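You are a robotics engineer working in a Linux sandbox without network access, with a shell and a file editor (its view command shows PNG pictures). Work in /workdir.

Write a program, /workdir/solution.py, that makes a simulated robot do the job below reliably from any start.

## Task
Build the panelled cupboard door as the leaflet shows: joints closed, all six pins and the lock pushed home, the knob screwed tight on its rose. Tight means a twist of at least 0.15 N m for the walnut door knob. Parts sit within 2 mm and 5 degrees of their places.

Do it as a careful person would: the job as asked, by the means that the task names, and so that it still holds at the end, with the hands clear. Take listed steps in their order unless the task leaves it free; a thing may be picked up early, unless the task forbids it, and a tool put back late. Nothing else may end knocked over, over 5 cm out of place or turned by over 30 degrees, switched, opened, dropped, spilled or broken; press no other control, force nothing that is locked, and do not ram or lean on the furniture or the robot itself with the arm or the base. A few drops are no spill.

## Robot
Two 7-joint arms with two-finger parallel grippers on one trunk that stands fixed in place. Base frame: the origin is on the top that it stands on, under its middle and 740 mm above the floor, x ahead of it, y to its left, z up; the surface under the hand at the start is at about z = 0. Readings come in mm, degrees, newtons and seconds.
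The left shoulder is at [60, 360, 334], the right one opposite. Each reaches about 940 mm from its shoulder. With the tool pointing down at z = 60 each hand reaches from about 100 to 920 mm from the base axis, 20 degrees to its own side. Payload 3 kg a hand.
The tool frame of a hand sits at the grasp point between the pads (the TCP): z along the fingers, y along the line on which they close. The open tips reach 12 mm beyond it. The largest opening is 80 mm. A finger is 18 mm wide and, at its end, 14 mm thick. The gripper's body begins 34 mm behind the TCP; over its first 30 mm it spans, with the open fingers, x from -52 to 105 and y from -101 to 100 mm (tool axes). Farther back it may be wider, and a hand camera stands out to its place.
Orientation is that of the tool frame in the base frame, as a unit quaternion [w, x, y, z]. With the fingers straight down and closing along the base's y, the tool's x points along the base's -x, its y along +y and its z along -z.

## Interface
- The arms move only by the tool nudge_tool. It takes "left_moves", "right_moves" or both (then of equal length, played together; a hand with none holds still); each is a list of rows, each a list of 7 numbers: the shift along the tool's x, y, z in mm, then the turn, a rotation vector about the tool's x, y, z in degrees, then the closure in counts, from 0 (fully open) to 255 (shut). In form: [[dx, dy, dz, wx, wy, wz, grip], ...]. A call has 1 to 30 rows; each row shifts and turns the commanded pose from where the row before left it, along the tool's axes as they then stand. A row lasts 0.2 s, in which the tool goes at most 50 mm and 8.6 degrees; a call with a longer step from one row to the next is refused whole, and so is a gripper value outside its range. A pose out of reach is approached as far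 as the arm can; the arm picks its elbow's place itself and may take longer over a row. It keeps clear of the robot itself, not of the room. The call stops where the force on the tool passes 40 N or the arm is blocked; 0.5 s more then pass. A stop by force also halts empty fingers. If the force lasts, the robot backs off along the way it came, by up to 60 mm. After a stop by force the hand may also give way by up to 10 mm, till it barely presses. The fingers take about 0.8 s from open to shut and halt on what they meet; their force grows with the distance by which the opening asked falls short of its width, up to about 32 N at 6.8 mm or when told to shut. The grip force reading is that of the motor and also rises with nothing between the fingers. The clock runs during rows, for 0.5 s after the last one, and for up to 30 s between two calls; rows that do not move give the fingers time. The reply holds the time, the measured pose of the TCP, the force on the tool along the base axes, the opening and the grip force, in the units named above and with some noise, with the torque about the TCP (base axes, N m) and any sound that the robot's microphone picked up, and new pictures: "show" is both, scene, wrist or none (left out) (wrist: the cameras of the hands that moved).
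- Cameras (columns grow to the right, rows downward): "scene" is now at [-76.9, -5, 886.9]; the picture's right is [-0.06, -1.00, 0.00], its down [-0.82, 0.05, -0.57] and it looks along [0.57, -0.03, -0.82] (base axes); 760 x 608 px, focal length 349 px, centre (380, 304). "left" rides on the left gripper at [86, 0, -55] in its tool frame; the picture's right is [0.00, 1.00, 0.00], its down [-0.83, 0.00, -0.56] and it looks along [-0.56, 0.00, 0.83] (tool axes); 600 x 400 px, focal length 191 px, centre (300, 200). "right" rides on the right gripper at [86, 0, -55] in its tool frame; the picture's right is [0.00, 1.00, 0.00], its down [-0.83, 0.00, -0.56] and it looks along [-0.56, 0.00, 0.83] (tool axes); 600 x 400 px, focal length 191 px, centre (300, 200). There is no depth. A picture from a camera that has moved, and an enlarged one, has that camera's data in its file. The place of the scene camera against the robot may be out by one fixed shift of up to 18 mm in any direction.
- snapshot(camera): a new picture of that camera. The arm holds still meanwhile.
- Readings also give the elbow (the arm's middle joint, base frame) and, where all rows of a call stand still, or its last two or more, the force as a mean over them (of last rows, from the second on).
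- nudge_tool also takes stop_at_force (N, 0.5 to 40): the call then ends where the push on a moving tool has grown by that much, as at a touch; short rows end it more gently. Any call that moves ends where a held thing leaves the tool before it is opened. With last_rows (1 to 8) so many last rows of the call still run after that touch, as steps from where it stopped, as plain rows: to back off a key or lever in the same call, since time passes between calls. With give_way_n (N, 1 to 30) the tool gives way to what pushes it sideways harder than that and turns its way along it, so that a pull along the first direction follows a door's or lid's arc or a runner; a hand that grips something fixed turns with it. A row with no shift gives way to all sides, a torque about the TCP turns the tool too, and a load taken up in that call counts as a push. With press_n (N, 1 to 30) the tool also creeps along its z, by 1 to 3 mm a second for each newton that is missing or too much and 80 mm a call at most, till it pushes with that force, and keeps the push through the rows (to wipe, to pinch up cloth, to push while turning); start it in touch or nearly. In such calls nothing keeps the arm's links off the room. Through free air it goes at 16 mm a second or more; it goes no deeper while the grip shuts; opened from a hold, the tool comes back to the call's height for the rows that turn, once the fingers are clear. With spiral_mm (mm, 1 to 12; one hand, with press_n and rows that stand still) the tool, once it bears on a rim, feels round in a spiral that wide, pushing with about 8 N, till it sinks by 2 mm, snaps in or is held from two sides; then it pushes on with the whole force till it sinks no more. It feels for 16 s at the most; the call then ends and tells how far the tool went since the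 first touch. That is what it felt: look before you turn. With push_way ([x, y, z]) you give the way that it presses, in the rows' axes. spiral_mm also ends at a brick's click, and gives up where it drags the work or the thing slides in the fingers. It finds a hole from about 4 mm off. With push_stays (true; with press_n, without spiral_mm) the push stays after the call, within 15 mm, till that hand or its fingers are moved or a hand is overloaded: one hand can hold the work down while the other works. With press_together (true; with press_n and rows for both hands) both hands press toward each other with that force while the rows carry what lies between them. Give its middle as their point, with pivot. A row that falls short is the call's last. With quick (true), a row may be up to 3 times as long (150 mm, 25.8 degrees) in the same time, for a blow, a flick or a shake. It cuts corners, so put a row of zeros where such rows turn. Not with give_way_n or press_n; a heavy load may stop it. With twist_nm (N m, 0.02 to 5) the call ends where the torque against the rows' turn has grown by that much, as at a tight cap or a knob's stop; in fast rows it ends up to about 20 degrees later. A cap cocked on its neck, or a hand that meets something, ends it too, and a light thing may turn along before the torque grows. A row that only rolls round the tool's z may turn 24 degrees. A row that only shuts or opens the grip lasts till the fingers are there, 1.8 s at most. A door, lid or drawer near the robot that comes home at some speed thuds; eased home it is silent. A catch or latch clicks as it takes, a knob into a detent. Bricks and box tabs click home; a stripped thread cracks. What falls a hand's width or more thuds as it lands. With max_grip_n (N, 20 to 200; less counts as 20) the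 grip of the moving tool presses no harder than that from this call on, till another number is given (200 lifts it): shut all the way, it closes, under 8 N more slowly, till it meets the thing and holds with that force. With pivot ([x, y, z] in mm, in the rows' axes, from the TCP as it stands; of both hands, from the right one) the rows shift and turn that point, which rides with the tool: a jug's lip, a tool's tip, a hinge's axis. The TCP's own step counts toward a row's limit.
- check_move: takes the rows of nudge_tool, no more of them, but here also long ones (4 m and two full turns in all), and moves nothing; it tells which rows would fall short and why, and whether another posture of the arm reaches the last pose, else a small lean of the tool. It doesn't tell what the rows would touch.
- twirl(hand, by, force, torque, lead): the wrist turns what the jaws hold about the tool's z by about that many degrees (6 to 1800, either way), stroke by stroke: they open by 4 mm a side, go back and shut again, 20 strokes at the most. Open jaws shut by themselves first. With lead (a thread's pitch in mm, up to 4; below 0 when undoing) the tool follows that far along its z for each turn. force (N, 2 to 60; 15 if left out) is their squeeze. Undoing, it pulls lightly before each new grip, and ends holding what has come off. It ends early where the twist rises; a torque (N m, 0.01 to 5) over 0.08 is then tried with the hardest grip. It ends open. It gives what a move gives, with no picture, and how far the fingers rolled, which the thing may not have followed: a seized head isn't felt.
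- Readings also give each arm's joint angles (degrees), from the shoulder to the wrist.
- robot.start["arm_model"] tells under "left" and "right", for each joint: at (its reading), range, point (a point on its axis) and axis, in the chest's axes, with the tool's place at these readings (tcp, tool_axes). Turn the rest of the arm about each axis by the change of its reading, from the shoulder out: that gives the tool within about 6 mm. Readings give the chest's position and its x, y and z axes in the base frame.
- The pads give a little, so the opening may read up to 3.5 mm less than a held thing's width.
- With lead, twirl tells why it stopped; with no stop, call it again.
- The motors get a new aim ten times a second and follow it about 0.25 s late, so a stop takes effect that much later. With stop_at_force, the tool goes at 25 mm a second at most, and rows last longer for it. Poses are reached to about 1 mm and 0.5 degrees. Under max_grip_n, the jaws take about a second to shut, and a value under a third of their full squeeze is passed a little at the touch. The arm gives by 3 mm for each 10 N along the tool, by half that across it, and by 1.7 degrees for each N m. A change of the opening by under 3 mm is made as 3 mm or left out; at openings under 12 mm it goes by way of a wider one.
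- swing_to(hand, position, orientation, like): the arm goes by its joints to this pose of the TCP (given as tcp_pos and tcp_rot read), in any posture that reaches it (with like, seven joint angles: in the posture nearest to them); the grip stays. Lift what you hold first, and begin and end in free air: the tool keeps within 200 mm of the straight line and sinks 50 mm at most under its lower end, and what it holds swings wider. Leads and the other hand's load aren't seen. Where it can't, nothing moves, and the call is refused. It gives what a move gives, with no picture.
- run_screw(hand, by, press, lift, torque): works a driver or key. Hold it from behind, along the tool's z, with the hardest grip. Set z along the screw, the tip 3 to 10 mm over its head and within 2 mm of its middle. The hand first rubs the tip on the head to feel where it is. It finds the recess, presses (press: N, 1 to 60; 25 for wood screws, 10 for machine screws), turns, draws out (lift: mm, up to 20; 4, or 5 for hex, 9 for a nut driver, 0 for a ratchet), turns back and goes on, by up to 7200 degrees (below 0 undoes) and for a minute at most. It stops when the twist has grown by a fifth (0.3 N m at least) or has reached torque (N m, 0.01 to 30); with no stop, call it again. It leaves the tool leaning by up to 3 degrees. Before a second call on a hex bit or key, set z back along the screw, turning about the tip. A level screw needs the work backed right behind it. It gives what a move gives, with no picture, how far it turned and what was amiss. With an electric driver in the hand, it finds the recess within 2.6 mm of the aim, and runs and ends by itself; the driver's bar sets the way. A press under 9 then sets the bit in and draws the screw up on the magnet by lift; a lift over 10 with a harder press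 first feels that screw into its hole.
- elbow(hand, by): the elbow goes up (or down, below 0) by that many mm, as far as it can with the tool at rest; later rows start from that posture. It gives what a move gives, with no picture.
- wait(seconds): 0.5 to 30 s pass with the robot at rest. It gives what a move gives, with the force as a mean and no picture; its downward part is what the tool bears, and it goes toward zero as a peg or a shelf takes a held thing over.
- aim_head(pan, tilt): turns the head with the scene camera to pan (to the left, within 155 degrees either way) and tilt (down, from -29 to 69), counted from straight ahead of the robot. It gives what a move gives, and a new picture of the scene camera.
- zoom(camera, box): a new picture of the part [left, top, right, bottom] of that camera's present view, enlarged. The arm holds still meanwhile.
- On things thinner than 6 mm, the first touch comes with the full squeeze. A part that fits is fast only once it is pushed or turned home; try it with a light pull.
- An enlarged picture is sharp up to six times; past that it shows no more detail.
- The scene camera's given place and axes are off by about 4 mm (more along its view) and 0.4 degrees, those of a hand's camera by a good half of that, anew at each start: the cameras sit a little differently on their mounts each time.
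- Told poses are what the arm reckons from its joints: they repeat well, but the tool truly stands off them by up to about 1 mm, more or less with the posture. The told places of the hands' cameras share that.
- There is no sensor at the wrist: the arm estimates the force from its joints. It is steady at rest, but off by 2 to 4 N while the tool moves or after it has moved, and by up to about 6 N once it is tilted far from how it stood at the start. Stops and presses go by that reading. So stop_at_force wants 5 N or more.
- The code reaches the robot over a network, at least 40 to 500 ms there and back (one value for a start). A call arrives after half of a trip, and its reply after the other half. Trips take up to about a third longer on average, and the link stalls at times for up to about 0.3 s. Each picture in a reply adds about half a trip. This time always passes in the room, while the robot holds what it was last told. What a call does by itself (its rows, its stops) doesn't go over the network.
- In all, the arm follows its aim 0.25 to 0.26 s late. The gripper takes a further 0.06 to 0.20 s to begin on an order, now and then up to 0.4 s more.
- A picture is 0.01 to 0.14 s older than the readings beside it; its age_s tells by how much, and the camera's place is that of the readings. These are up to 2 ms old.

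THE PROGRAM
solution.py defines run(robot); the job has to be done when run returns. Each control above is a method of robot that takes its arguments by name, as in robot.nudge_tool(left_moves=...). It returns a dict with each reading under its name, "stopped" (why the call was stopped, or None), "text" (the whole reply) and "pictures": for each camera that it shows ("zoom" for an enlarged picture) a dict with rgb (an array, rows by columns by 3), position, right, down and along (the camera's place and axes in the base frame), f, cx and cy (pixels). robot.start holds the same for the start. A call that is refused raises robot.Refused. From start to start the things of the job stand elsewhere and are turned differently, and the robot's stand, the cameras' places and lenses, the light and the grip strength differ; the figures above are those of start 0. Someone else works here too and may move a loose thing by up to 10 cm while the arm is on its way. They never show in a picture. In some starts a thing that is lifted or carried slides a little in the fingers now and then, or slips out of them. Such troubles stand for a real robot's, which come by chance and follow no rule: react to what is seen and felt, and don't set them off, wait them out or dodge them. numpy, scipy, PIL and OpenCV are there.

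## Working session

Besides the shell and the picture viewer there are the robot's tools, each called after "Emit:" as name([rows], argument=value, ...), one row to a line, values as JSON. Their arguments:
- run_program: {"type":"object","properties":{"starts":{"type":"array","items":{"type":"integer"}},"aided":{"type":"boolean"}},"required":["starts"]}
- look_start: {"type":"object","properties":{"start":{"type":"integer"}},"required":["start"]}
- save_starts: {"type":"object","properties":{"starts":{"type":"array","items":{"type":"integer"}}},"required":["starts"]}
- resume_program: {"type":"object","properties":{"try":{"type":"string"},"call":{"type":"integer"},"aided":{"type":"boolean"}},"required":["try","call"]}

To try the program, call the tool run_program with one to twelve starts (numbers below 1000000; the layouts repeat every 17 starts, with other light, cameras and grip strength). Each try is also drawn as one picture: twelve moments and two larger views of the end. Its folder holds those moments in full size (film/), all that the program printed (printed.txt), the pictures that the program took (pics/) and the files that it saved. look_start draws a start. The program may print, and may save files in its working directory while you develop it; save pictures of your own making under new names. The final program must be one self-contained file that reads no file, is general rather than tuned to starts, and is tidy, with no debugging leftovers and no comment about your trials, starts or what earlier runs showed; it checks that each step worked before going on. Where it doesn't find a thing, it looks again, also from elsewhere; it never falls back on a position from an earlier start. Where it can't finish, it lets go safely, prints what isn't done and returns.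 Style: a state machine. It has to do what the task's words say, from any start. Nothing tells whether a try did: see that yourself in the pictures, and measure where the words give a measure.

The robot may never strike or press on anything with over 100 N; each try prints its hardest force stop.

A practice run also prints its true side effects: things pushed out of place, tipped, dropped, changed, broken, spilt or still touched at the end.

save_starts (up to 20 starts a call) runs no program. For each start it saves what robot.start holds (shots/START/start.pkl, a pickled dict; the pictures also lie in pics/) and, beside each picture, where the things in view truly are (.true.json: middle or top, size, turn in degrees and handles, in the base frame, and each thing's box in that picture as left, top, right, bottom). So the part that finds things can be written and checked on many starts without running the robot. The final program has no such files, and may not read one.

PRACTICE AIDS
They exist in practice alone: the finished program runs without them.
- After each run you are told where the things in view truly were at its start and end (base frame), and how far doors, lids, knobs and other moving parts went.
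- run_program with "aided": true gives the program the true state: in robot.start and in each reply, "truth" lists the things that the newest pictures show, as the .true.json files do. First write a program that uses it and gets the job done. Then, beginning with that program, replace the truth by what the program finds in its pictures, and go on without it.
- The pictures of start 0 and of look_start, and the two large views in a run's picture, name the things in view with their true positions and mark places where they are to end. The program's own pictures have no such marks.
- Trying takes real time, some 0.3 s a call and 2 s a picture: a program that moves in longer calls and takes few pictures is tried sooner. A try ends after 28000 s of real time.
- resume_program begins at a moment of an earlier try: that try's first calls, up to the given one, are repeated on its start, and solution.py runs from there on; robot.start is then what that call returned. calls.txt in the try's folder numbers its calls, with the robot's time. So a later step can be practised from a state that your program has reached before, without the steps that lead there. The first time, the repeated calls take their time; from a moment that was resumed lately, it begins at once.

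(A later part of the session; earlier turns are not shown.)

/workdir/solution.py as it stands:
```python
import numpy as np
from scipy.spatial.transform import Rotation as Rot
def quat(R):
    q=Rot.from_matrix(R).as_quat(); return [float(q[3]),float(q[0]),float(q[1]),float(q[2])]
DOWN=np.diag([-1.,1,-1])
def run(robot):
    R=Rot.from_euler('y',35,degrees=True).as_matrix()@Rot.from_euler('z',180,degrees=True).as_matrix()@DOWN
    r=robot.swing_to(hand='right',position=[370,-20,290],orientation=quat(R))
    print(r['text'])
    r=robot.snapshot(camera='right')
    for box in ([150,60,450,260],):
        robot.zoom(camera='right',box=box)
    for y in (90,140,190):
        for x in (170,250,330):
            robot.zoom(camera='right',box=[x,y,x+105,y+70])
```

View /workdir/tmp/leaf0.png

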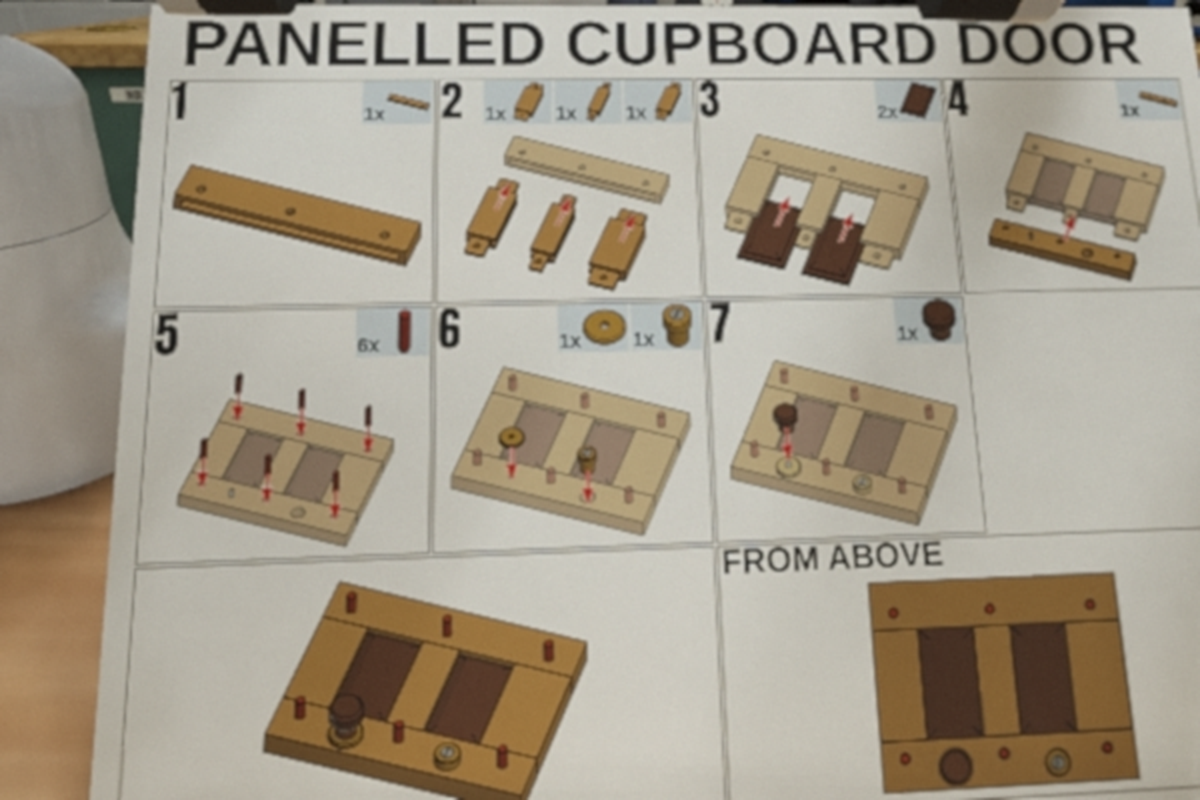

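View /workdir/tmp/leaf1.png

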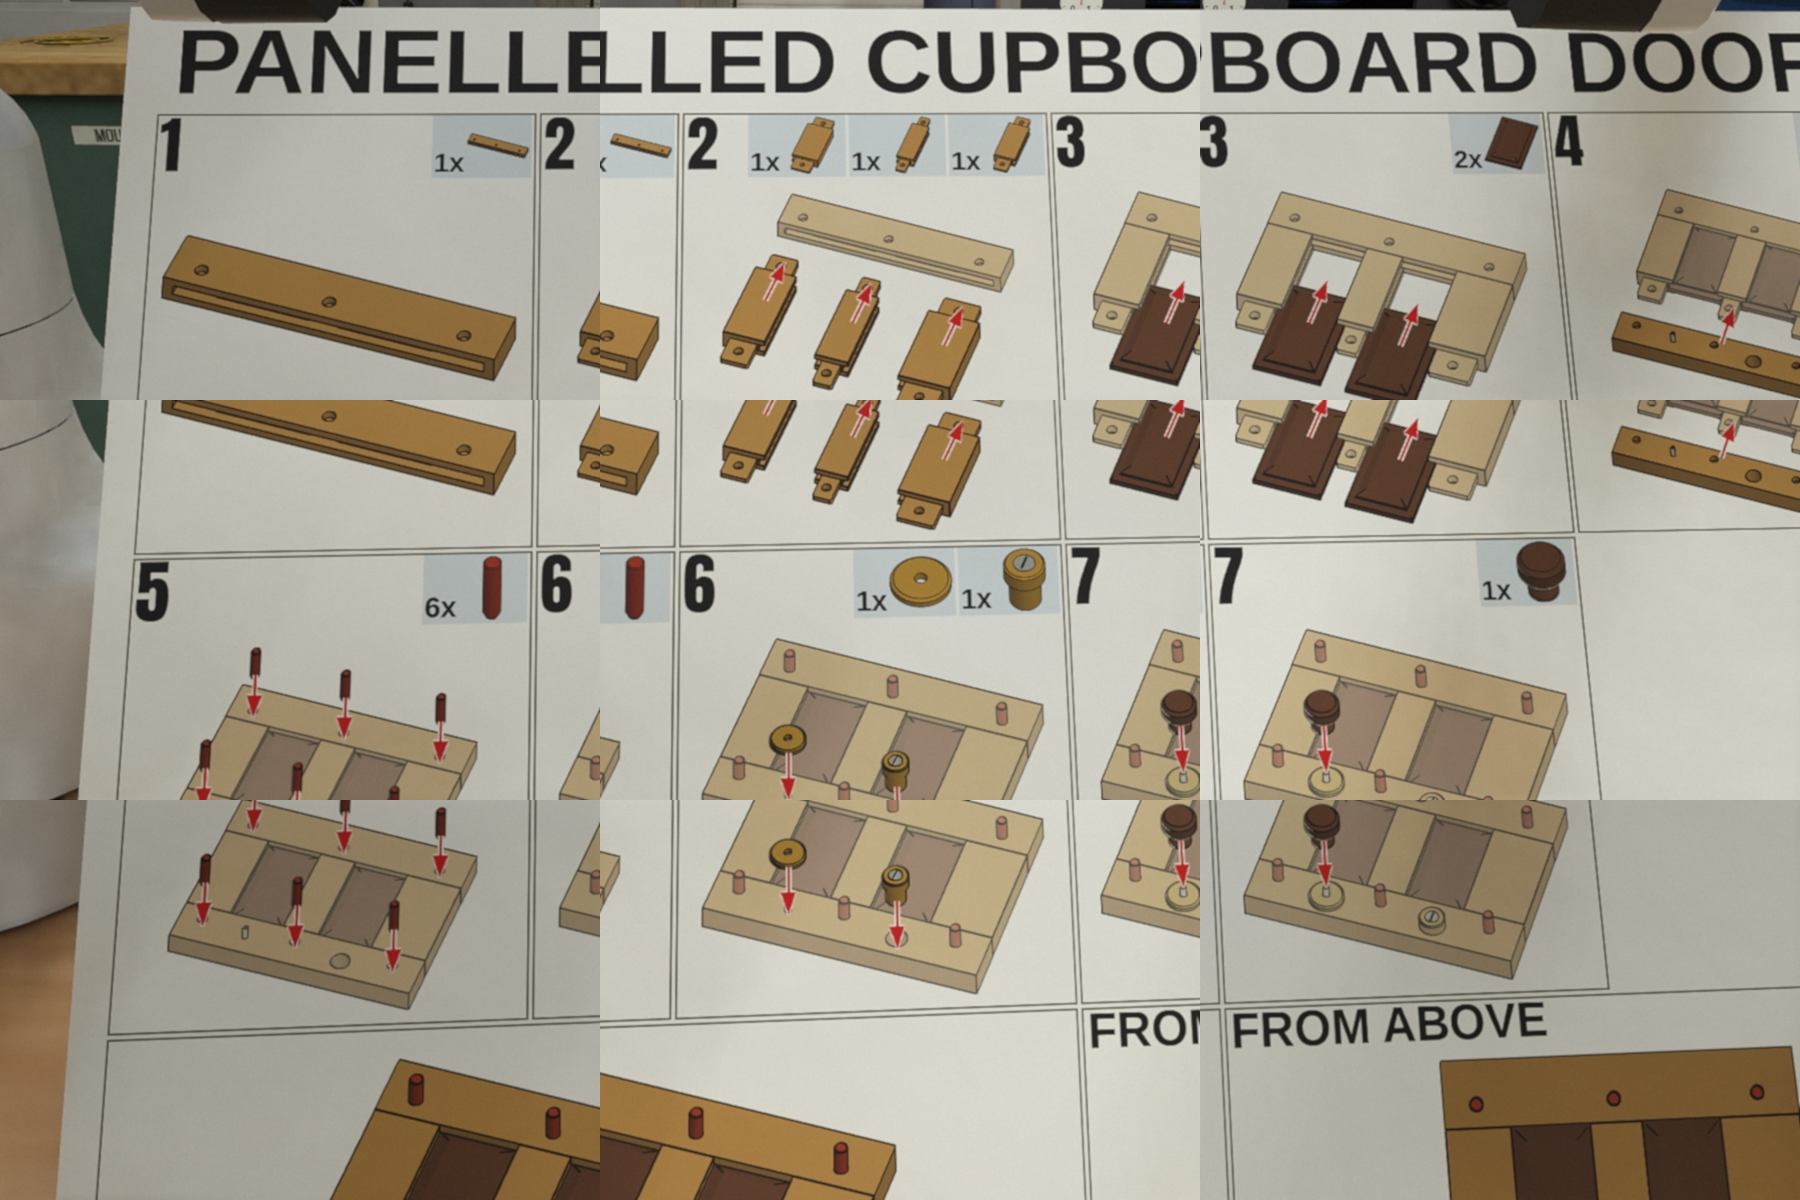

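```bash
cd /workdir; python3 -c "
import json,pickle
for s in range(17):
    T={}
    st=pickle.load(open(f'shots/{s}/start.pkl','rb'))
    print('start',s,'L',st['left_tcp_pos'],'R',st['right_tcp_pos'],'head',st['head pan, tilt'],'scene',st['pictures']['scene']['position'],st['pictures']['scene']['f'],st['pictures']['left']['f'],st['pictures']['right']['f'], st['chest position'])
    seen=set()
    out=[]
    for c in ('scene','left','right'):
        for t in json.load(open(f'shots/{s}/pics/000_{c}.true.json'))['things']:
            k=(t['name'],tuple(t['centre']))
            if k in seen: continue
            seen.add(k)
            if 'pin' in t['name'] and any('pin' in o for o in out): continue
            out.append(f\"{t['name'].replace('door ','').replace('raised walnut ','').replace('brass ','')} {[int(v) for v in t['centre']]} {t['yaw']:.0f}\"+(f\" tilt{t['tilt']}\" if t['tilt'] else '')+(str(t['size']) if 'board' in t['name'] or 'hang' in t['name'] else ''))
    print('    '+'; '.join(out))
"
python3 -c "
from PIL import Image
W=Image.new('RGB',(1800,1500))
for s in range(17):
    im=Image.open(f'/workdir/shots/{s}/pics/000_scene.png').crop((130,180,630,480)).resize((450,270))
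    W.paste(im,((s%4)*450,(s//4)*290))
W.save('/workdir/tmp/all.png')
"
```

```text
start 0 L [512.3, 434.7, 305.9] R [562.3, -95.0, 323.2] head [-3.5, 54.9] scene [-76.9  -5.  886.9] 349.3 190.6 190.6 [0.2, 0.1, 334.0]
    top rail [480, -217, 19] -87; narrow rail [480, -140, 19] 88; wide rail [425, -343, 19] -169; panel [423, 252, 19] -67; panel [509, 362, 19] 82; closing stile [662, -324, 25] 62; red joint pin [562, 225, 29] 90; lock barrel [729, 204, 14] -127; knob rose [672, 245, 21] 90; walnut knob [669, 426, 24] 119; cupboard kit board [550, 45, 12] 90[860.0, 340.0, 24.0]
start 1 L [526.5, 306.5, 264.9] R [579.6, -88.7, 297.6] head [-4.4, 55.9] scene [-78.3  -6.3 885.6] 290.6 190.6 190.6 [-0.2, -0.1, 334.2]
    top rail [480, -217, 19] -87; narrow rail [480, -140, 19] 88; wide rail [479, -373, 19] -62; panel [417, 249, 19] 111; panel [458, 350, 19] 86; closing stile [629, 31, 25] -87; red joint pin [562, 225, 29] 90; lock barrel [716, 175, 23] -89; knob rose [672, 245, 21] 90; walnut knob [640, 444, 24] 173; cupboard kit board [550, 45, 12] 90[860.0, 340.0, 24.0]
start 2 L [551.7, 309.1, 278.7] R [544.8, -106.8, 351.3] head [-6.7, 58.7] scene [-82.4  -9.1 881.6] 333.7 190.6 190.6 [-0.0, 0.0, 334.1]
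    top rail [430, -267, 19] -87; narrow rail [430, -190, 19] 88; wide rail [351, -399, 19] 31; panel [431, 198, 19] 64; panel [365, 308, 19] -80; closing stile [578, -346, 25] 106; red joint pin [512, 175, 29] 90; lock barrel [566, 312, 23] 3; knob rose [622, 195, 21] 90; walnut knob [509, 413, 24] -90; cupboard kit board [500, -5, 12] 90[860.0, 340.0, 24.0]
start 3 L [554.6, 330.8, 353.9] R [611.4, -139.8, 277.3] head [-8.8, 55.8] scene [-78.9 -12.6 885.7] 355.5 190.6 190.6 [-0.1, -0.0, 334.0]
    top rail [480, -317, 19] -87; narrow rail [480, -240, 19] 88; wide rail [556, -452, 19] -74; panel [458, 145, 19] 93; panel [458, 250, 19] 86; closing stile [640, -268, 25] -77; red joint pin [562, 125, 29] 90; lock barrel [667, 322, 23] 173; knob rose [672, 145, 21] 90; walnut knob [692, 86, 24] 111; cupboard kit board [550, -55, 12] 90[860.0, 340.0, 24.0]
start 4 L [496.8, 353.0, 334.2] R [494.1, -151.4, 266.5] head [0.4, 55.7] scene [-7.790e+01  6.000e-01  8.858e+02] 343.6 190.6 190.6 [-0.1, -0.1, 334.3]
    top rail [423, -322, 19] 164; narrow rail [480, -190, 19] 88; wide rail [550, -411, 19] -175; panel [426, 188, 19] -92; panel [409, 313, 19] 107; closing stile [628, -59, 25] 97; red joint pin [562, 175, 29] 90; lock barrel [625, 413, 23] -45; knob rose [672, 195, 21] 90; walnut knob [610, 127, 24] 168; hanging stile [439, -5, 19] 90[218.0, 38.0, 20.0]
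start 5 L [473.5, 299.2, 303.4] R [555.9, -68.0, 350.1] head [1.6, 53.4] scene [-74.8   2.3 889.2] 340.6 190.6 190.6 [-0.1, 0.0, 334.0]
    top rail [480, -217, 19] -87; narrow rail [461, -151, 19] -87; wide rail [510, -371, 19] 124; panel [458, 245, 19] 93; panel [441, 361, 19] -8; closing stile [632, -286, 25] -97; red joint pin [562, 225, 29] 90; lock barrel [730, 150, 14] 83; knob rose [672, 245, 21] 90; walnut knob [699, 1, 24] -87; cupboard kit board [550, 45, 12] 90[860.0, 340.0, 24.0]
start 6 L [465.5, 303.8, 288.0] R [533.1, -170.4, 299.7] head [-0.3, 56.1] scene [-7.840e+01 -3.000e-01  8.852e+02] 364.4 190.6 190.6 [0.0, -0.0, 334.0]
    top rail [480, -217, 19] -87; narrow rail [480, -140, 19] 88; wide rail [450, -311, 19] -97; panel [457, 225, 19] 0; panel [431, 351, 19] -37; closing stile [618, -142, 25] 79; red joint pin [562, 225, 29] 90; lock barrel [639, 76, 23] 80; knob rose [672, 245, 21] 90; walnut knob [668, 170, 24] 147; hanging stile [439, 45, 19] 90[218.0, 38.0, 20.0]
start 7 L [452.5, 247.5, 313.8] R [589.0, -236.2, 255.6] head [-5.4, 54.4] scene [-76.4  -7.9 887.8] 370.5 190.6 190.6 [-0.0, -0.1, 334.1]
    top rail [591, -360, 19] 94; narrow rail [455, -247, 19] -174; wide rail [447, -450, 19] 68; panel [476, 152, 19] 106; panel [458, 250, 19] 86; closing stile [660, -213, 25] 131; red joint pin [562, 125, 29] 90; lock barrel [516, 327, 23] 145; knob rose [672, 145, 21] 90; walnut knob [567, 270, 24] 29; cupboard kit board [550, -55, 12] 90[860.0, 340.0, 24.0]
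start 8 L [529.7, 413.3, 280.3] R [520.4, -104.8, 341.0] head [-0.4, 55.9] scene [-7.800e+01 -7.000e-01  8.856e+02] 323.2 190.6 190.6 [0.1, -0.1, 334.0]
    top rail [480, -217, 19] -87; narrow rail [480, -140, 19] 88; wide rail [541, -322, 19] 79; panel [458, 245, 19] 93; panel [424, 363, 19] 71; closing stile [704, -228, 25] 86; red joint pin [562, 225, 29] 90; lock barrel [635, 165, 23] -140; knob rose [672, 245, 21] 90; walnut knob [682, 196, 24] 135; hanging stile [439, 45, 19] 90[218.0, 38.0, 20.0]
start 9 L [509.6, 275.0, 285.6] R [488.3, -191.9, 249.9] head [-4.2, 61.0] scene [-85.3  -5.4 878.6] 388.1 190.6 190.6 [0.0, 0.0, 334.0]
    top rail [272, -146, 19] 41; narrow rail [311, -85, 19] 43; wide rail [177, -168, 19] -138; panel [568, 203, 19] 48; panel [642, 277, 19] 41; closing stile [397, -241, 25] 67; red joint pin [627, 116, 29] 45; lock barrel [613, 56, 23] -43; knob rose [719, 52, 21] 45; walnut knob [747, 224, 24] -113; cupboard kit board [491, -3, 12] 45[860.0, 340.0, 24.0]
start 10 L [514.8, 131.8, 351.7] R [500.6, -273.2, 359.9] head [-9.1, 58.3] scene [-82.3 -12.5 882.2] 290.7 190.6 190.6 [-0.2, 0.1, 334.0]
    top rail [430, -417, 19] -87; narrow rail [430, -340, 19] 88; wide rail [413, -527, 19] 109; panel [408, 45, 19] 93; panel [369, 150, 19] -125; closing stile [578, -280, 25] 94; red joint pin [512, 25, 29] 90; lock barrel [463, 213, 23] 52; knob rose [622, 45, 21] 90; walnut knob [521, 216, 24] -179; cupboard kit board [500, -155, 12] 90[860.0, 340.0, 24.0]
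start 11 L [512.7, 235.2, 252.1] R [642.2, -199.3, 255.8] head [-3.6, 55.0] scene [-77.   -5.3 886.8] 297.0 190.6 190.6 [-0.0, -0.1, 334.0]
    top rail [480, -317, 19] -87; narrow rail [501, -243, 19] 71; wide rail [480, -494, 17] 72 tilt12; panel [481, 124, 19] 84; panel [424, 264, 19] -152; closing stile [641, -42, 25] -121; red joint pin [562, 125, 29] 90; lock barrel [714, 317, 23] 164; knob rose [672, 145, 21] 90; walnut knob [706, 244, 24] 54; cupboard kit board [550, -55, 12] 90[860.0, 340.0, 24.0]
start 12 L [512.4, 241.1, 250.6] R [609.5, -310.6, 345.6] head [-9.5, 53.4] scene [-76.  -14.1 889.1] 362.1 190.6 190.6 [-0.1, 0.1, 334.2]
    top rail [423, -379, 19] 92; narrow rail [480, -290, 19] 88; wide rail [445, -535, 19] 13; panel [462, 120, 19] -85; panel [458, 200, 19] 86; closing stile [630, -174, 25] -168; red joint pin [562, 75, 29] 90; lock barrel [600, 298, 23] -6; knob rose [672, 95, 21] 90; walnut knob [662, 148, 24] 117; cupboard kit board [550, -105, 12] 90[860.0, 340.0, 24.0]
start 13 L [457.8, 322.2, 310.5] R [588.9, -96.9, 319.9] head [-1.2, 54.6] scene [-76.3  -1.8 887.5] 346.2 190.6 190.6 [0.0, -0.1, 334.0]
    top rail [480, -217, 19] -87; narrow rail [480, -140, 19] 88; wide rail [453, -347, 19] -30; panel [458, 245, 19] 93; panel [458, 350, 19] 86; closing stile [656, -104, 25] 91; red joint pin [562, 225, 29] 90; lock barrel [580, 463, 23] -90; knob rose [672, 245, 21] 90; walnut knob [709, 175, 24] -55; cupboard kit board [550, 45, 12] 90[860.0, 340.0, 24.0]
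start 14 L [568.3, 358.3, 251.3] R [562.4, -99.7, 308.7] head [0.8, 54.7] scene [-76.4   1.1 887.3] 305.4 190.6 190.6 [-0.1, 0.0, 333.9]
    top rail [480, -267, 19] -87; narrow rail [480, -190, 19] 88; wide rail [440, -392, 19] 18; panel [485, 194, 19] 97; panel [410, 295, 19] 120; closing stile [655, -336, 25] 67; red joint pin [562, 175, 29] 90; lock barrel [550, 406, 23] -121; knob rose [672, 195, 21] 90; walnut knob [581, 322, 24] -66; cupboard kit board [550, -5, 12] 90[860.0, 340.0, 24.0]
start 15 L [555.7, 67.9, 318.0] R [463.5, -320.4, 333.0] head [-18.1, 55.2] scene [-81.2 -25.7 886.6] 328.8 190.6 190.6 [0.1, 0.0, 334.0]
    top rail [480, -417, 19] -87; narrow rail [480, -340, 19] 88; wide rail [422, -548, 19] 4; panel [509, 40, 19] -172; panel [458, 150, 19] 86; closing stile [598, -506, 25] -95; red joint pin [562, 25, 29] 90; lock barrel [666, -143, 23] 156; knob rose [672, 45, 21] 90; walnut knob [607, 171, 24] 103; hanging stile [439, -155, 19] 90[218.0, 38.0, 20.0]
start 16 L [597.2, 362.5, 334.1] R [553.5, -85.2, 326.4] head [-0.2, 57.7] scene [-8.05e+01 -3.00e-01  8.83e+02] 358.1 190.6 190.6 [0.2, -0.0, 333.8]
    top rail [430, -267, 19] -87; narrow rail [395, -191, 19] 90; wide rail [375, -394, 19] -64; panel [408, 195, 19] 93; panel [438, 304, 19] -43; closing stile [594, -236, 25] 128; red joint pin [512, 175, 29] 90; lock barrel [524, 365, 23] 169; knob rose [622, 195, 21] 90; walnut knob [613, 93, 24] 155; cupboard kit board [500, -5, 12] 90[860.0, 340.0, 24.0]
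```

View /workdir/tmp/all.png

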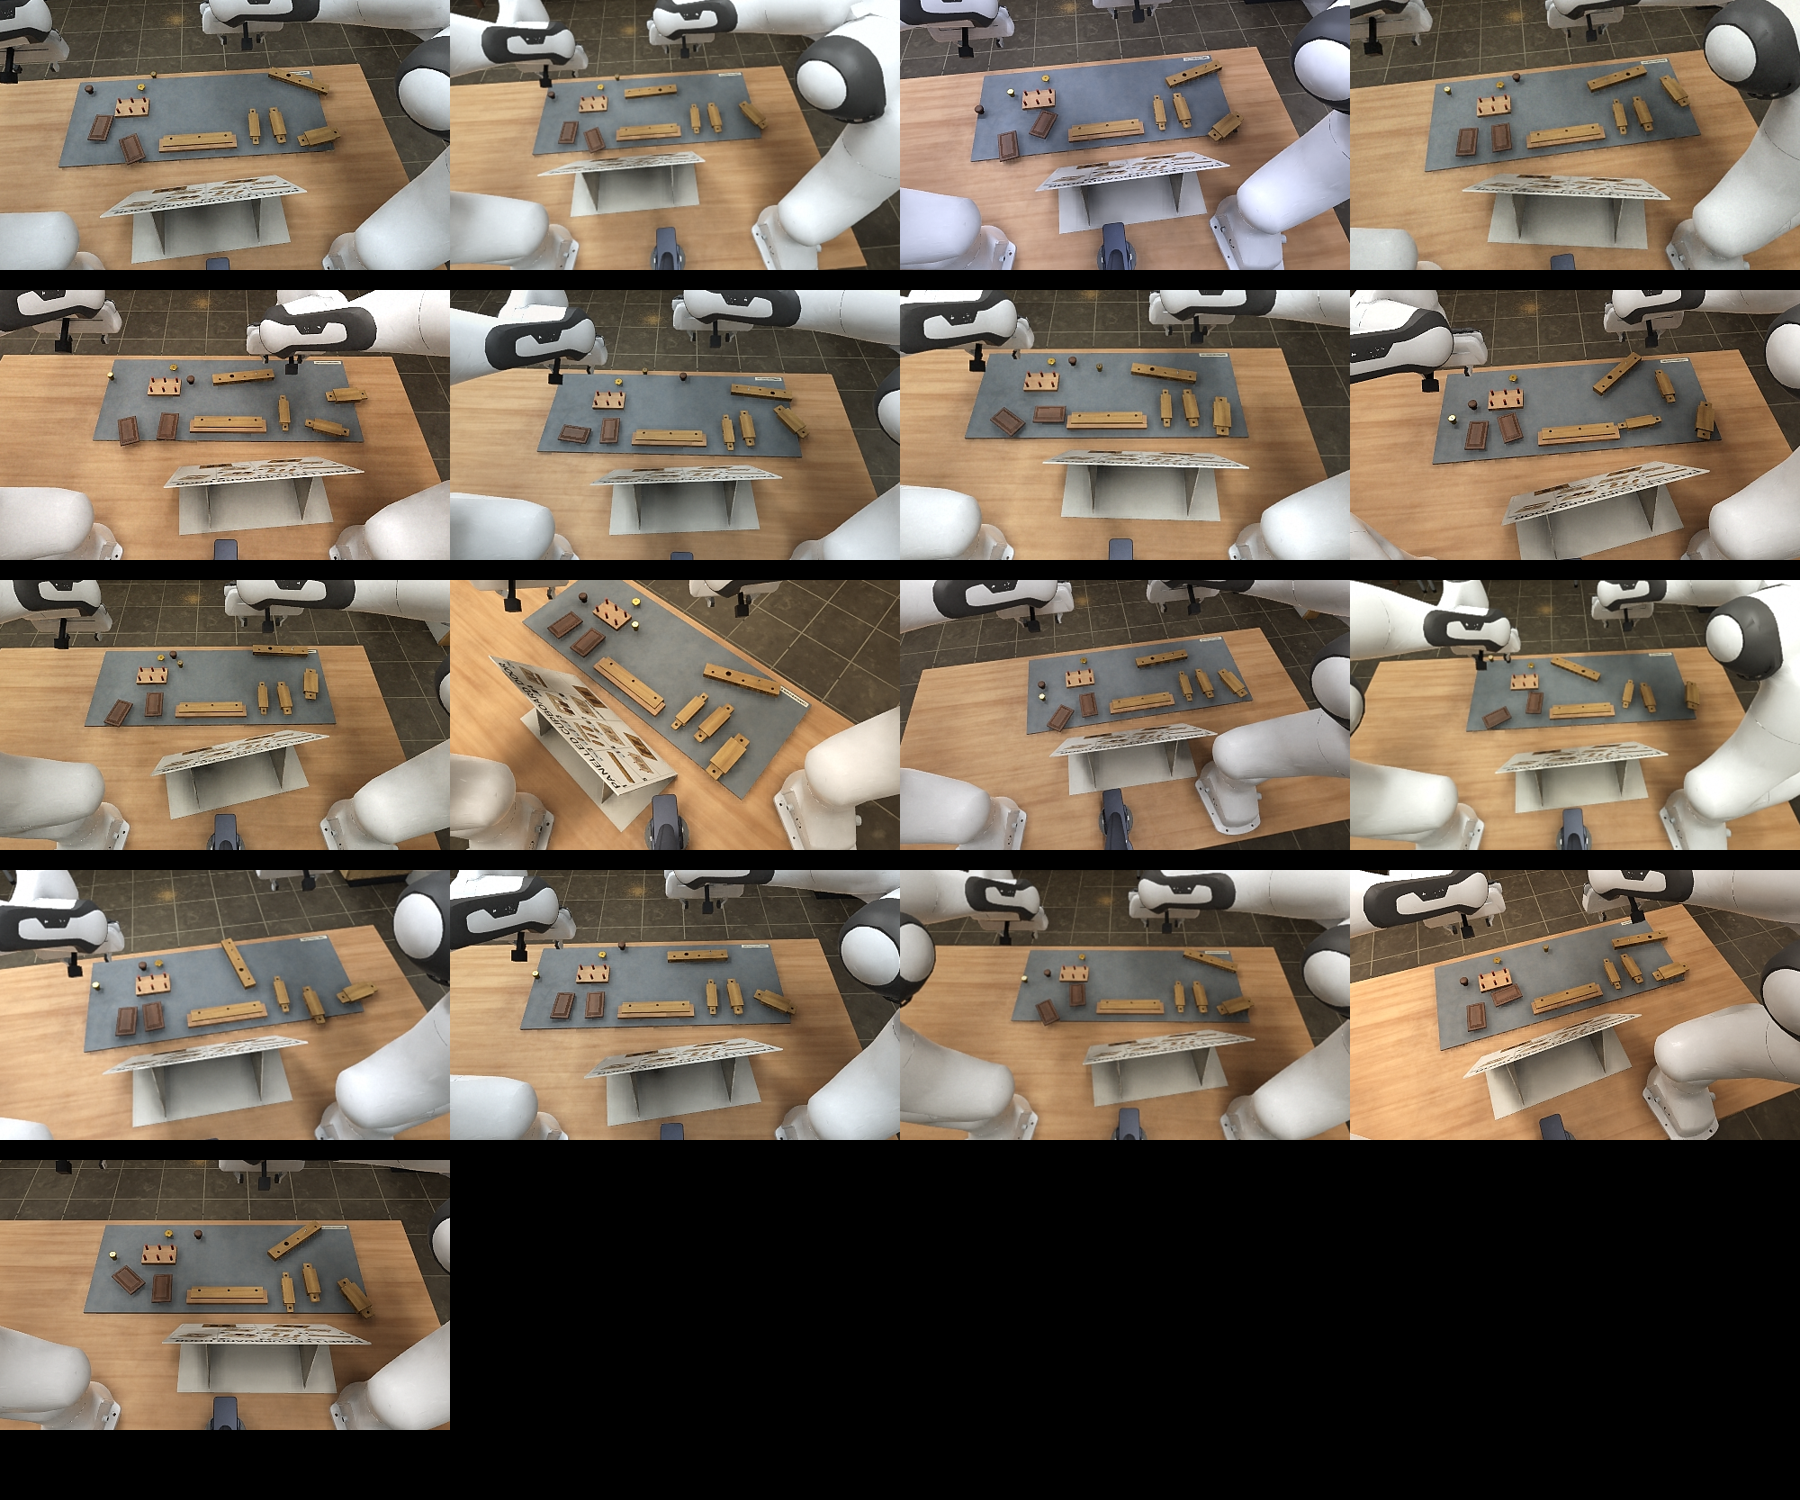

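```bash
cd /workdir; mkdir -p dev; cat > dev/base0.py <<'EOF'
import numpy as np, pickle
from scipy.spatial.transform import Rotation as Rot
DOWN=np.diag([-1.,1,-1])
def quat(R):
    q=Rot.from_matrix(R).as_quat(); return [float(q[3]),float(q[0]),float(q[1]),float(q[2])]
def rmat(q): return Rot.from_quat([q[1],q[2],q[3],q[0]]).as_matrix()
def Rz(a): return Rot.from_euler('z',a,degrees=True).as_matrix()
def Ry(a): return Rot.from_euler('y',a,degrees=True).as_matrix()
def ori(yaw,tilt=0): return Rz(yaw)@Ry(-tilt)@DOWN
class Bot:
    def __init__(s,robot):
        s.robot=robot; s.r=robot.start; s.grip={'left':0,'right':0}; s.pics=[]
    def pose(s,h): return np.array(s.r[h+'_tcp_pos']),rmat(s.r[h+'_tcp_rot'])
    def rows(s,h,p,R,step=45,turn=8,grip=None):
        p0,R0=s.pose(h); p=np.array(p,float)
        rv=Rot.from_matrix(R0.T@R).as_rotvec(degrees=True)
        n=int(max(1,np.ceil(np.linalg.norm(p-p0)/step),np.ceil(np.linalg.norm(rv)/turn)))
        out=[]
        for i in range(n):
            Ri=R0@Rot.from_rotvec(rv*i/n,degrees=True).as_matrix()
            out.append([float(v) for v in Ri.T@(p-p0)/n]+[float(v) for v in rv/n]+[s.grip[h]])
        return out
    def go(s,h,p,R,step=45,turn=8,**k):
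        rows=s.rows(h,p,R,step,turn)
        for i in range(0,len(rows),30):
            s.r=s.robot.nudge_tool(**{h+'_moves':rows[i:i+30]},**k)
        q,Q=s.pose(h)
        print('go',h,np.round(p,1),'err',np.round(q-p,2),np.round(Rot.from_matrix(Q@R.T).as_rotvec(degrees=True),2),s.r['stopped'],s.r[h+'_ft_force'],s.r[h+'_joint angles'])
    def zoom(s,h,P,size,name):
        if not hasattr(s,'cam') or True:
            p,R=s.pose(h)
            c=p+R@[86,0,-55]; A=R@np.array([[0,1,0],[-.827,0,-.563],[-.563,0,.827]]).T
        d=A.T@(np.array(P)-c); u=300+190.6*d[0]/d[2]; v=200+190.6*d[1]/d[2]
        w=np.clip(190.6*size/d[2],100,600); hh=w*2/3
        l=np.clip(u-w/2,0,600-w); t=np.clip(v-hh/2,0,400-hh)
        r=s.robot.zoom(camera=h,box=[int(l),int(t),int(l+w),int(t+hh)])
        s.pics.append(dict(name=name,hand=h,pic=r['pictures']['zoom'],pose=s.pose(h),truth=r.get('truth')))
        return r
    def save(s): pickle.dump(s.pics,open('pics.pkl','wb'))
EOF
cat dev/base0.py > solution.py; cat >> solution.py <<'EOF'
def view(b,h,P,yaw,tilt,dist,ang):
    # put camera so that P is seen `ang` degrees from tool z (toward -x tool) at distance dist
    R=ori(yaw,tilt)
    d=R@np.array([-np.sin(np.radians(ang)),0,np.cos(np.radians(ang))])
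    c=np.array(P)-d*dist
    p=c-R@[86,0,-55]
    q,_=b.pose(h)
    if np.linalg.norm(q[:2]-p[:2])>60 or np.abs(Rot.from_matrix(b.pose(h)[1].T@R).magnitude())>.3:
        b.go(h,[q[0],q[1],max(q[2],150)],b.pose(h)[1])
        b.go(h,[p[0],p[1],max(p[2],150)],R)
    b.go(h,p,R)
def run(robot):
    b=Bot(robot)
    h='right'
    view(b,h,[480,-217,29],90,0,170,0); b.zoom(h,[480,-217,29],220,'top rail above')
    view(b,h,[480,-140,29],90,0,170,0); b.zoom(h,[480,-140,29],220,'narrow above')
    view(b,h,[480,-180,19],90,25,200,35); b.zoom(h,[480,-217,19],170,'top side'); b.zoom(h,[480,-140,19],170,'narrow side')
    view(b,h,[453,-347,29],60,0,170,0); b.zoom(h,[453,-347,29],220,'wide above')
    view(b,h,[656,-104,29],0,0,200,0); b.zoom(h,[656,-104,29],280,'closing above'); b.zoom(h,[656,-160,29],130,'closing above'); b.zoom(h,[656,-50,29],130,'closing above')
    view(b,h,[656,-104,19],0,30,170,42); b.zoom(h,[640,-104,19],280,'closing side'); b.zoom(h,[640,-160,19],130,'closing side'); b.zoom(h,[640,-50,19],130,'closing side')
    view(b,h,[439,45,29],180,0,200,0); b.zoom(h,[439,45,29],280,'hang above'); b.zoom(h,[439,-20,29],130,'hang above'); b.zoom(h,[439,110,29],130,'hang above')
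    view(b,h,[458,45,19],180,25,170,45); b.zoom(h,[458,45,19],280,'hang side'); b.zoom(h,[458,-20,19],130,'hang side'); b.zoom(h,[458,110,19],130,'hang side'); b.zoom(h,[458,45,19],130,'hang side')
    view(b,h,[549,-180,19],180,20,150,45); b.zoom(h,[540,-180,19],170,'rail ends')
    b.go(h,[550,-250,250],ori(90))
    h='left'
    view(b,h,[458,245,29],-90,0,150,0); b.zoom(h,[458,245,29],150,'panel above')
    view(b,h,[458,350,19],-90,25,150,40); b.zoom(h,[458,350,19],150,'panel side')
    view(b,h,[580,463,23],0,25,130,40); b.zoom(h,[580,463,23],70,'lock side')
    view(b,h,[580,463,23],0,0,150,0); b.zoom(h,[580,463,23],70,'lock above')
    view(b,h,[709,175,23],-60,25,130,40); b.zoom(h,[709,175,23],70,'knob side')
    view(b,h,[672,245,21],-90,30,130,42); b.zoom(h,[672,245,21],70,'rose side')
    view(b,h,[672,245,21],-90,0,150,0); b.zoom(h,[672,245,21],70,'rose above'); b.zoom(h,[709,175,23],70,'knob above')
    view(b,h,[583,267,24],0,0,170,0); b.zoom(h,[583,267,24],170,'rack above')
    view(b,h,[583,267,24],0,25,170,35); b.zoom(h,[583,267,24],170,'rack side')
    b.save()
EOF
```

```text
(no output)
```

Emit:
run_program(starts=[13], aided=true)

```text
start 13: the program ran to its end; ended at 118 s after 84 calls; force stops 0; side effects: none; picture: runs/005_start13/film.png
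truly, at the start (base frame, mm): top door rail middle [480.0, -217.0, 19.0], turned -87.0 degrees; narrow door rail middle [480.0, -140.0, 19.0], turned 88.0 degrees; wide door rail middle [453.0, -347.0, 19.0], turned -30.0 degrees; raised walnut panel middle [458.0, 245.0, 19.0], turned 93.0 degrees; raised walnut panel middle [458.0, 350.0, 19.0], turned 86.0 degrees; closing stile middle [656.0, -104.0, 25.0], turned 91.0 degrees; red joint pin middle [562.0, 225.0, 29.0], turned 90.0 degrees; red joint pin middle [562.0, 267.0, 29.0], turned 90.0 degrees; red joint pin middle [562.0, 309.0, 29.0], turned 90.0 degrees; red joint pin middle [604.0, 225.0, 29.0], turned 90.0 degrees; red joint pin middle [604.0, 267.0, 29.0], turned 90.0 degrees; red joint pin middle [604.0, 309.0, 29.0], turned 90.0 degrees; brass lock barrel middle [580.0, 463.0, 23.0], turned -90.0 degrees; brass knob rose middle [672.0, 245.0, 21.0], turned 90.0 degrees; walnut door knob middle [709.0, 175.0, 24.0], turned -55.0 degrees; cupboard door kit board middle [550.0, 45.0, 12.0], turned 90.0 degrees
truly, at the end (base frame, mm): top door rail middle [480.0, -217.0, 19.0], turned -87.0 degrees; narrow door rail middle [480.0, -140.0, 19.0], turned 88.0 degrees; wide door rail middle [453.0, -347.0, 19.0], turned -30.0 degrees; raised walnut panel middle [458.0, 245.0, 19.0], turned 93.0 degrees; raised walnut panel middle [458.0, 350.0, 19.0], turned 86.0 degrees; closing stile middle [656.0, -104.0, 25.0], turned 91.0 degrees; red joint pin middle [562.0, 225.0, 29.0], turned 90.0 degrees; red joint pin middle [562.0, 267.0, 29.0], turned 90.0 degrees; red joint pin middle [562.0, 309.0, 29.0], turned 90.0 degrees; red joint pin middle [604.0, 225.0, 29.0], turned 90.0 degrees;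 red joint pin middle [604.0, 267.0, 29.0], turned 90.0 degrees; red joint pin middle [604.0, 309.0, 29.0], turned 90.0 degrees; brass lock barrel middle [580.0, 463.0, 23.0], turned -90.0 degrees; brass knob rose middle [672.0, 245.0, 21.0], turned 90.0 degrees; walnut door knob middle [709.0, 175.0, 24.0], turned -55.0 degrees; cupboard door kit board middle [550.0, 45.0, 12.0], turned 90.0 degrees
0.18 -0.12] None [-3.3, 1.5, 0.3] [8.8, 26.3, -11.6, 130.6, 108.9, 5.2, -108.6]
go left [563.8 463.6 150. ] err [-0.6 -0.3  0.2] [-0.14  0.22  0.09] None [-3.0, 2.3, -1.2] [10.9, 11.0, -14.2, 142.7, 65.6, 3.7, -67.4]
go left [666. 463. 150.] err [0.  0.4 0.6] [0. 0. 0.] None [-0.5, 1.8, 1.4] [23.3, 29.9, -35.0, 112.1, 23.7, 45.3, -25.1]
go left [666. 463. 118.] err [ 0.  -0.2 -0.7] [-0.11 -0.23  0.  ] None [0.1, 2.8, 0.3] [21.4, 33.2, -32.4, 112.2, 26.3, 41.8, -26.7]
go left [666.  462.8 150. ] err [ 0.8  0.1 -0.4] [ 0.11 -0.11 -0.11] None [-0.6, 1.7, -1.5] [22.7, 29.7, -34.2, 112.2, 23.4, 44.7, -24.9]
go left [700.7 189.4 150. ] err [-0.08 -0.61  1.8 ] [-0.01  0.34 -0.12] None [-3.8, 1.7, 0.3] [17.0, 28.1, -3.4, 111.7, 42.5, 29.4, -81.4]
go left [700.7 189.4  64.4] err [ 0.22  0.19 -0.94] [-0.14  0.15 -0.  ] None [-2.5, 0.4, -0.3] [14.6, 38.7, 0.4, 108.4, 50.5, 22.7, -90.5]
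go left [700.9 189.6 150. ] err [-1.7  0.1  0.3] [ 0.12 -0.2   0.15] None [-1.1, 1.7, -0.3] [17.2, 27.9, -3.5, 112.3, 43.6, 28.5, -82.3]
go left [672.  266.7 150. ] err [ 0.7   0.04 -0.1 ] [-0.1   0.02 -0.26] None [-1.9, -0.5, 0.6] [4.0, 27.0, -1.5, 110.8, 42.2, 49.6, -117.7]
go left [672.  266.7  56.5] err [ 0.6  -0.16  0.06] [-0.1  -0.17  0.3 ] None [-1.8, 1.0, 0.0] [2.1, 37.6, 1.6, 108.7, 46.8, 41.7, -124.3]
go left [672.6 266.5 150. ] err [-0.5  0.4  0.2] [0.18 0.02 0.08] None [-2.1, 0.8, -1.1] [2.6, 26.6, 0.1, 111.4, 41.8, 48.3, -117.1]
go left [672. 159. 150.] err [0.8 0.1 0.4] [-0.16  0.32  0.32] None [-1.0, 2.0, -1.5] [29.3, 29.9, -12.2, 105.3, 8.9, 45.9, -77.3]
go left [672. 159. 116.] err [-0.6 -0.3 -0.5] [ 0.16 -0.32 -0.4 ] None [-1.6, 1.5, -0.4] [28.9, 33.1, -11.4, 106.0, 9.0, 41.5, -77.8]
go left [671.4 158.7 150. ] err [-0.4  0.1  0.1] [ 0.08 -0.08  0.  ] None [0.9, 0.5, -0.8] [29.2, 29.5, -11.8, 106.2, 7.8, 44.9, -77.0]
go left [669. 267. 150.] err [ 0.3 -0.5 -0.4] [-0.46  0.    0.11] None [0.0, -1.4, -1.2] [37.7, 29.0, -30.8, 111.9, 21.4, 44.7, -5.3]
go left [669. 267. 139.] err [0.3 0.4 0.8] [ 0.    0.   -0.11] None [-0.9, 1.6, -0.1] [37.5, 30.1, -30.4, 111.9, 21.5, 43.7, -5.5]
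go left [669.3 267.4 150. ] err [-0.4  0.  -0.5] [0. 0. 0.] None [-0.4, 3.0, -2.5] [37.9, 28.9, -30.9, 112.0, 20.6, 44.6, -4.9]
go left [537. 267. 150.] err [ 1.24 -0.3   0.1 ] [0.11 0.29 0.02] None [-1.3, 1.9, 0.2] [57.3, 9.4, -41.9, 154.0, 11.2, -4.8, 5.8]
go left [537.  267.   95.5] err [-0.76  0.5  -0.1 ] [ 0.22 -0.18  0.05] None [-0.8, 2.9, -2.2] [32.7, 18.3, -17.7, 152.9, 7.6, -14.6, 9.3]
```

```bash
cd /workdir; cat runs/005_start13/printed.txt | cut -c1-200 | head -40; cat > dev/sheet.py <<'EOF'
import sys,pickle
from PIL import Image,ImageDraw
P=pickle.load(open(sys.argv[1],'rb'))
idx=[int(i) for i in sys.argv[3:]] or range(len(P))
cols=3 if len(idx)>4 else 2
W=Image.new('RGB',(600*cols,400*((len(idx)+cols-1)//cols)))
for k,i in enumerate(idx):
    im=Image.fromarray(P[i]['pic']['rgb']); ImageDraw.Draw(im).text((5,5),f"{i} {P[i]['name']}",fill=(255,255,0))
    W.paste(im.resize((600,400)),((k%cols)*600,(k//cols)*400))
W.save(sys.argv[2])
EOF
python3 dev/sheet.py runs/005_start13/pics.pkl tmp/a.png 0 1 2 3 4 18 ; python3 dev/sheet.py runs/005_start13/pics.pkl tmp/b.png 5 6 7 8 9 10 ; python3 dev/sheet.py runs/005_start13/pics.pkl tmp/c.png 11 12 13 14 15 16;  python3 dev/sheet.py runs/005_start13/pics.pkl tmp/d.png 19 20 21 22 23 24 25 27 28
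```

```text
go right [588.9 -96.9 319.9] err [0.  0.  0.1] [0. 0. 0.] None [0.0, -0.1, 0.0] [22.0, 7.9, 4.6, 110.3, -0.7, 61.8, 26.9]
go right [ 480. -131.  150.] err [ 0.  -0.4 -0.9] [ 0.16 -0.    0.32] None [1.9, 1.3, -0.3] [18.1, 6.6, 10.2, 141.7, -2.0, 31.9, -60.3]
go right [ 480. -131.  144.] err [ 0.2 -0.3  0. ] [0.08 0.08 0.  ] None [1.4, 1.4, -0.4] [18.1, 7.3, 10.1, 141.6, -2.3, 31.3, -59.9]
go right [ 480.2 -131.3  150. ] err [0.  1.  0.1] [ 0.   -0.16 -0.  ] None [1.5, 1.1, -0.9] [18.2, 6.5, 10.3, 141.5, -2.0, 32.1, -60.0]
go right [480. -54. 150.] err [-0.1 -0.1 -0.4] [-0.57  0.24 -0.08] None [1.8, 1.6, 1.4] [23.2, 12.4, 12.7, 133.2, -5.3, 35.3, -49.9]
go right [480. -54. 144.] err [ 0.3 -0.2  0.5] [ 0.08  0.08 -0.16] None [1.7, 1.1, 2.4] [22.9, 12.9, 12.8, 133.6, -4.8, 33.9, -50.5]
go right [480.3 -54.2 150. ] err [-0.4 -0.1 -0.3] [0. 0. 0.] None [1.8, -0.2, 0.2] [22.8, 12.2, 12.9, 133.6, -4.5, 34.6, -50.7]
go right [ 480. -252.  150.] err [-0.1  -0.78 -0.4 ] [ 0.5  -0.49 -0.03] None [-2.0, -0.5, 1.7] [-0.4, 0.8, 10.4, 149.6, 48.2, 34.3, -121.8]
go right [ 480.  -252.   105.5] err [-0.1   0.72  0.1 ] [-0.27  0.08  0.02] None [1.0, -0.1, 1.2] [0.0, 8.5, 11.3, 148.1, 52.7, 29.0, -126.8]
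go right [ 479.9 -251.3  150. ] err [-0.2 -0.1 -0.9] [ 0.02  0.02 -0.08] None [3.0, -0.8, 1.5] [0.0, 0.9, 10.3, 149.4, 46.6, 34.2, -119.8]
go right [ 496.  -272.5  150. ] err [0.3  0.12 0.3 ] [-0.11  0.2   0.  ] None [1.1, 0.0, 1.7] [1.7, 1.9, 9.6, 147.8, -0.7, 30.6, -48.1]
go right [ 496.  -272.5  144. ] err [0.7  0.02 0.3 ] [ 0.1   0.06 -0.1 ] None [2.2, 0.0, 1.5] [1.7, 2.8, 9.5, 147.9, -0.8, 29.5, -48.1]
go right [ 496.7 -272.5  150. ] err [-0.2  0.   0. ] [0. 0. 0.] None [0.9, -0.5, 1.0] [1.7, 1.9, 9.6, 147.9, -0.5, 30.3, -48.3]
go right [ 742. -104.  174.] err [ 0.2 -0.9  1.5] [-0.11  0.11  0.11] None [0.6, 1.4, 2.2] [18.1, 41.5, 3.1, 80.5, -2.5, 58.1, 21.7]
go right [ 742. -104.  174.] err [-1.   1.5 -1. ] [-0.11  0.11  0.11] None [1.5, 0.0, 1.3] [18.3, 41.7, 3.2, 80.6, -2.5, 57.8, 21.9]
go right [ 741.  -102.5  173. ] err [ 0.1 -0.2  0.1] [0. 0. 0.] None [1.5, -0.1, 1.4] [18.3, 41.7, 3.2, 80.6, -2.5, 57.8, 21.9]
go right [ 596.3 -104.   150. ] err [ 0.9 -0.3 -1.3] [ 0.39 -0.38 -0.13] None [2.6, 0.7, 4.1] [54.4, 22.3, -32.5, 131.9, -41.4, 1.8, 68.2]
go right [ 596.3 -104.    66.9] err [-0.2 -0.5  0.4] [-0.06  0.09  0.22] None [3.3, -0.2, 1.5] [57.7, 37.2, -36.1, 128.6, -39.9, -8.5, 73.1]
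go right [ 596.1 -104.5  150. ] err [-0.2  1.8 -0.4] [0. 0. 0.] None [0.9, -0.5, 3.1] [53.8, 21.9, -31.5, 131.9, -40.3, 2.7, 66.5]
go right [353.  45. 174.] err [-0.1  0.3 -0.5] [-0.23 -0.23 -0.23] None [0.8, 0.2, 2.3] [-18.2, 20.9, 71.5, 135.5, -31.1, 41.9, -103.5]
go right [353.  45. 174.] err [-0.2  0.4 -0.6] [-0.23  0.   -0.23] None [1.1, 1.6, 1.6] [-18.2, 21.2, 71.5, 135.4, -30.9, 42.1, -103.7]
go right [352.8  45.4 173.4] err [0. 0. 0.] [0. 0. 0.] None [1.1, 1.7, 1.6] [-18.2, 21.2, 71.5, 135.4, -30.9, 42.1, -103.7]
go right [516.6  45.  150. ] err [0.24 0.3  0.8 ] [0.41 0.18 0.26] None [0.0, -0.2, 0.5] [-7.1, 51.6, 56.2, 94.0, -24.4, 74.4, -125.7]
go right [516.6  45.   63.6] err [-0.86 -0.3  -0.24] [0.05 0.18 0.22] None [1.1, 0.1, 0.9] [-4.0, 59.4, 51.3, 93.3, -29.7, 68.1, -125.3]
go right [515.7  44.7 150. ] err [0.  0.5 0.2] [ 0.   -0.22  0.  ] None [-0.1, 0.9, 1.1] [-7.2, 51.7, 56.5, 94.2, -25.0, 74.4, -125.1]
go right [ 585.3 -180.   150. ] err [-0.62  0.9   0.  ] [-0.04  0.28 -0.23] None [-0.7, -0.2, 2.3] [-33.4, 41.9, 57.4, 108.1, -28.4, 70.5, -142.4]
go right [ 585.3 -180.    60.1] err [ 1.08 -2.4  -0.42] [-0.04 -0.19 -0.23] None [0.2, -1.5, 0.7] [-28.4, 50.0, 49.5, 107.7, -34.8, 62.4, -140.7]
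go right [ 550 -250  250] err [0.  0.1 0.6] [-0.   -0.16  0.08] None [1.8, -0.1, 1.3] [-47.7, -3.5, 60.1, 133.6, 4.0, 48.1, -80.4]
go left [457.7 322.2 310.1] err [0.  0.  0.1] [0. 0. 0.] None [-0.9, 2.0, 0.6] [3.8, -24.5, 1.5, 147.3, 0.7, 57.2, 4.8]
go left [458. 159. 150.] err [-0.6 -0.2  0.6] [-0.    0.16  0.08] None [0.4, 1.6, -0.4] [22.4, 1.8, 4.4, 147.8, -0.2, 30.5, -63.0]
go left [458. 159. 124.] err [0.5 0.6 0.5] [ 0.   -0.32 -0.  ] None [-1.6, 2.4, 1.2] [22.3, 5.9, 4.3, 148.1, -1.5, 25.7, -62.1]
go left [458.5 159.6 150. ] err [-0.7 -0.2 -0.2] [0. 0. 0.] None [-0.7, -0.3, -0.8] [22.1, 1.8, 4.6, 148.1, -0.6, 29.8, -62.7]
go left [458.  384.8 150. ] err [ 0.6   0.24 -0.6 ] [ 0.09 -0.1  -0.06] None [0.1, -0.9, -1.0] [5.9, -1.7, -16.0, 151.4, 38.0, 41.5, -131.5]
go left [458.  384.8  68.9] err [ 0.   -0.36  0.11] [-0.07  0.03 -0.25] None [-0.8, 0.7, 0.5] [5.6, 13.0, -13.0, 148.3, 53.9, 35.2, -146.5]
go left [458.  384.4 150. ] err [-0.5  0.   0.8] [0.08 0.11 0.14] None [1.1, -0.1, 0.0] [5.8, -2.0, -16.0, 151.6, 37.6, 41.8, -131.1]
go left [563.4 463.  150. ] err [ 0.63  0.3  -0.8 ] [-0.27  0.18  0.17] None [-3.7, 2.4, -1.8] [11.2, 11.2, -14.8, 142.5, 65.5, 4.6, -67.0]
go left [563.4 463.   64.4] err [0.43 0.6  0.46] [ 0.5  -0.18 -0.12] None [-3.3, 1.5, 0.3] [8.8, 26.3, -11.6, 130.6, 108.9, 5.2, -108.6]
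go left [563.8 463.6 150. ] err [-0.6 -0.3  0.2] [-0.14  0.22  0.09] None [-3.0, 2.3, -1.2] [10.9, 11.0, -14.2, 142.7, 65.6, 3.7, -67.4]
go left [666. 463. 150.] err [0.  0.4 0.6] [0. 0. 0.] None [-0.5, 1.8, 1.4] [23.3, 29.9, -35.0, 112.1, 23.7, 45.3, -25.1]
go left [666. 463. 118.] err [ 0.  -0.2 -0.7] [-0.11 -0.23  0.  ] None [0.1, 2.8, 0.3] [21.4, 33.2, -32.4, 112.2, 26.3, 41.8, -26.7]
```

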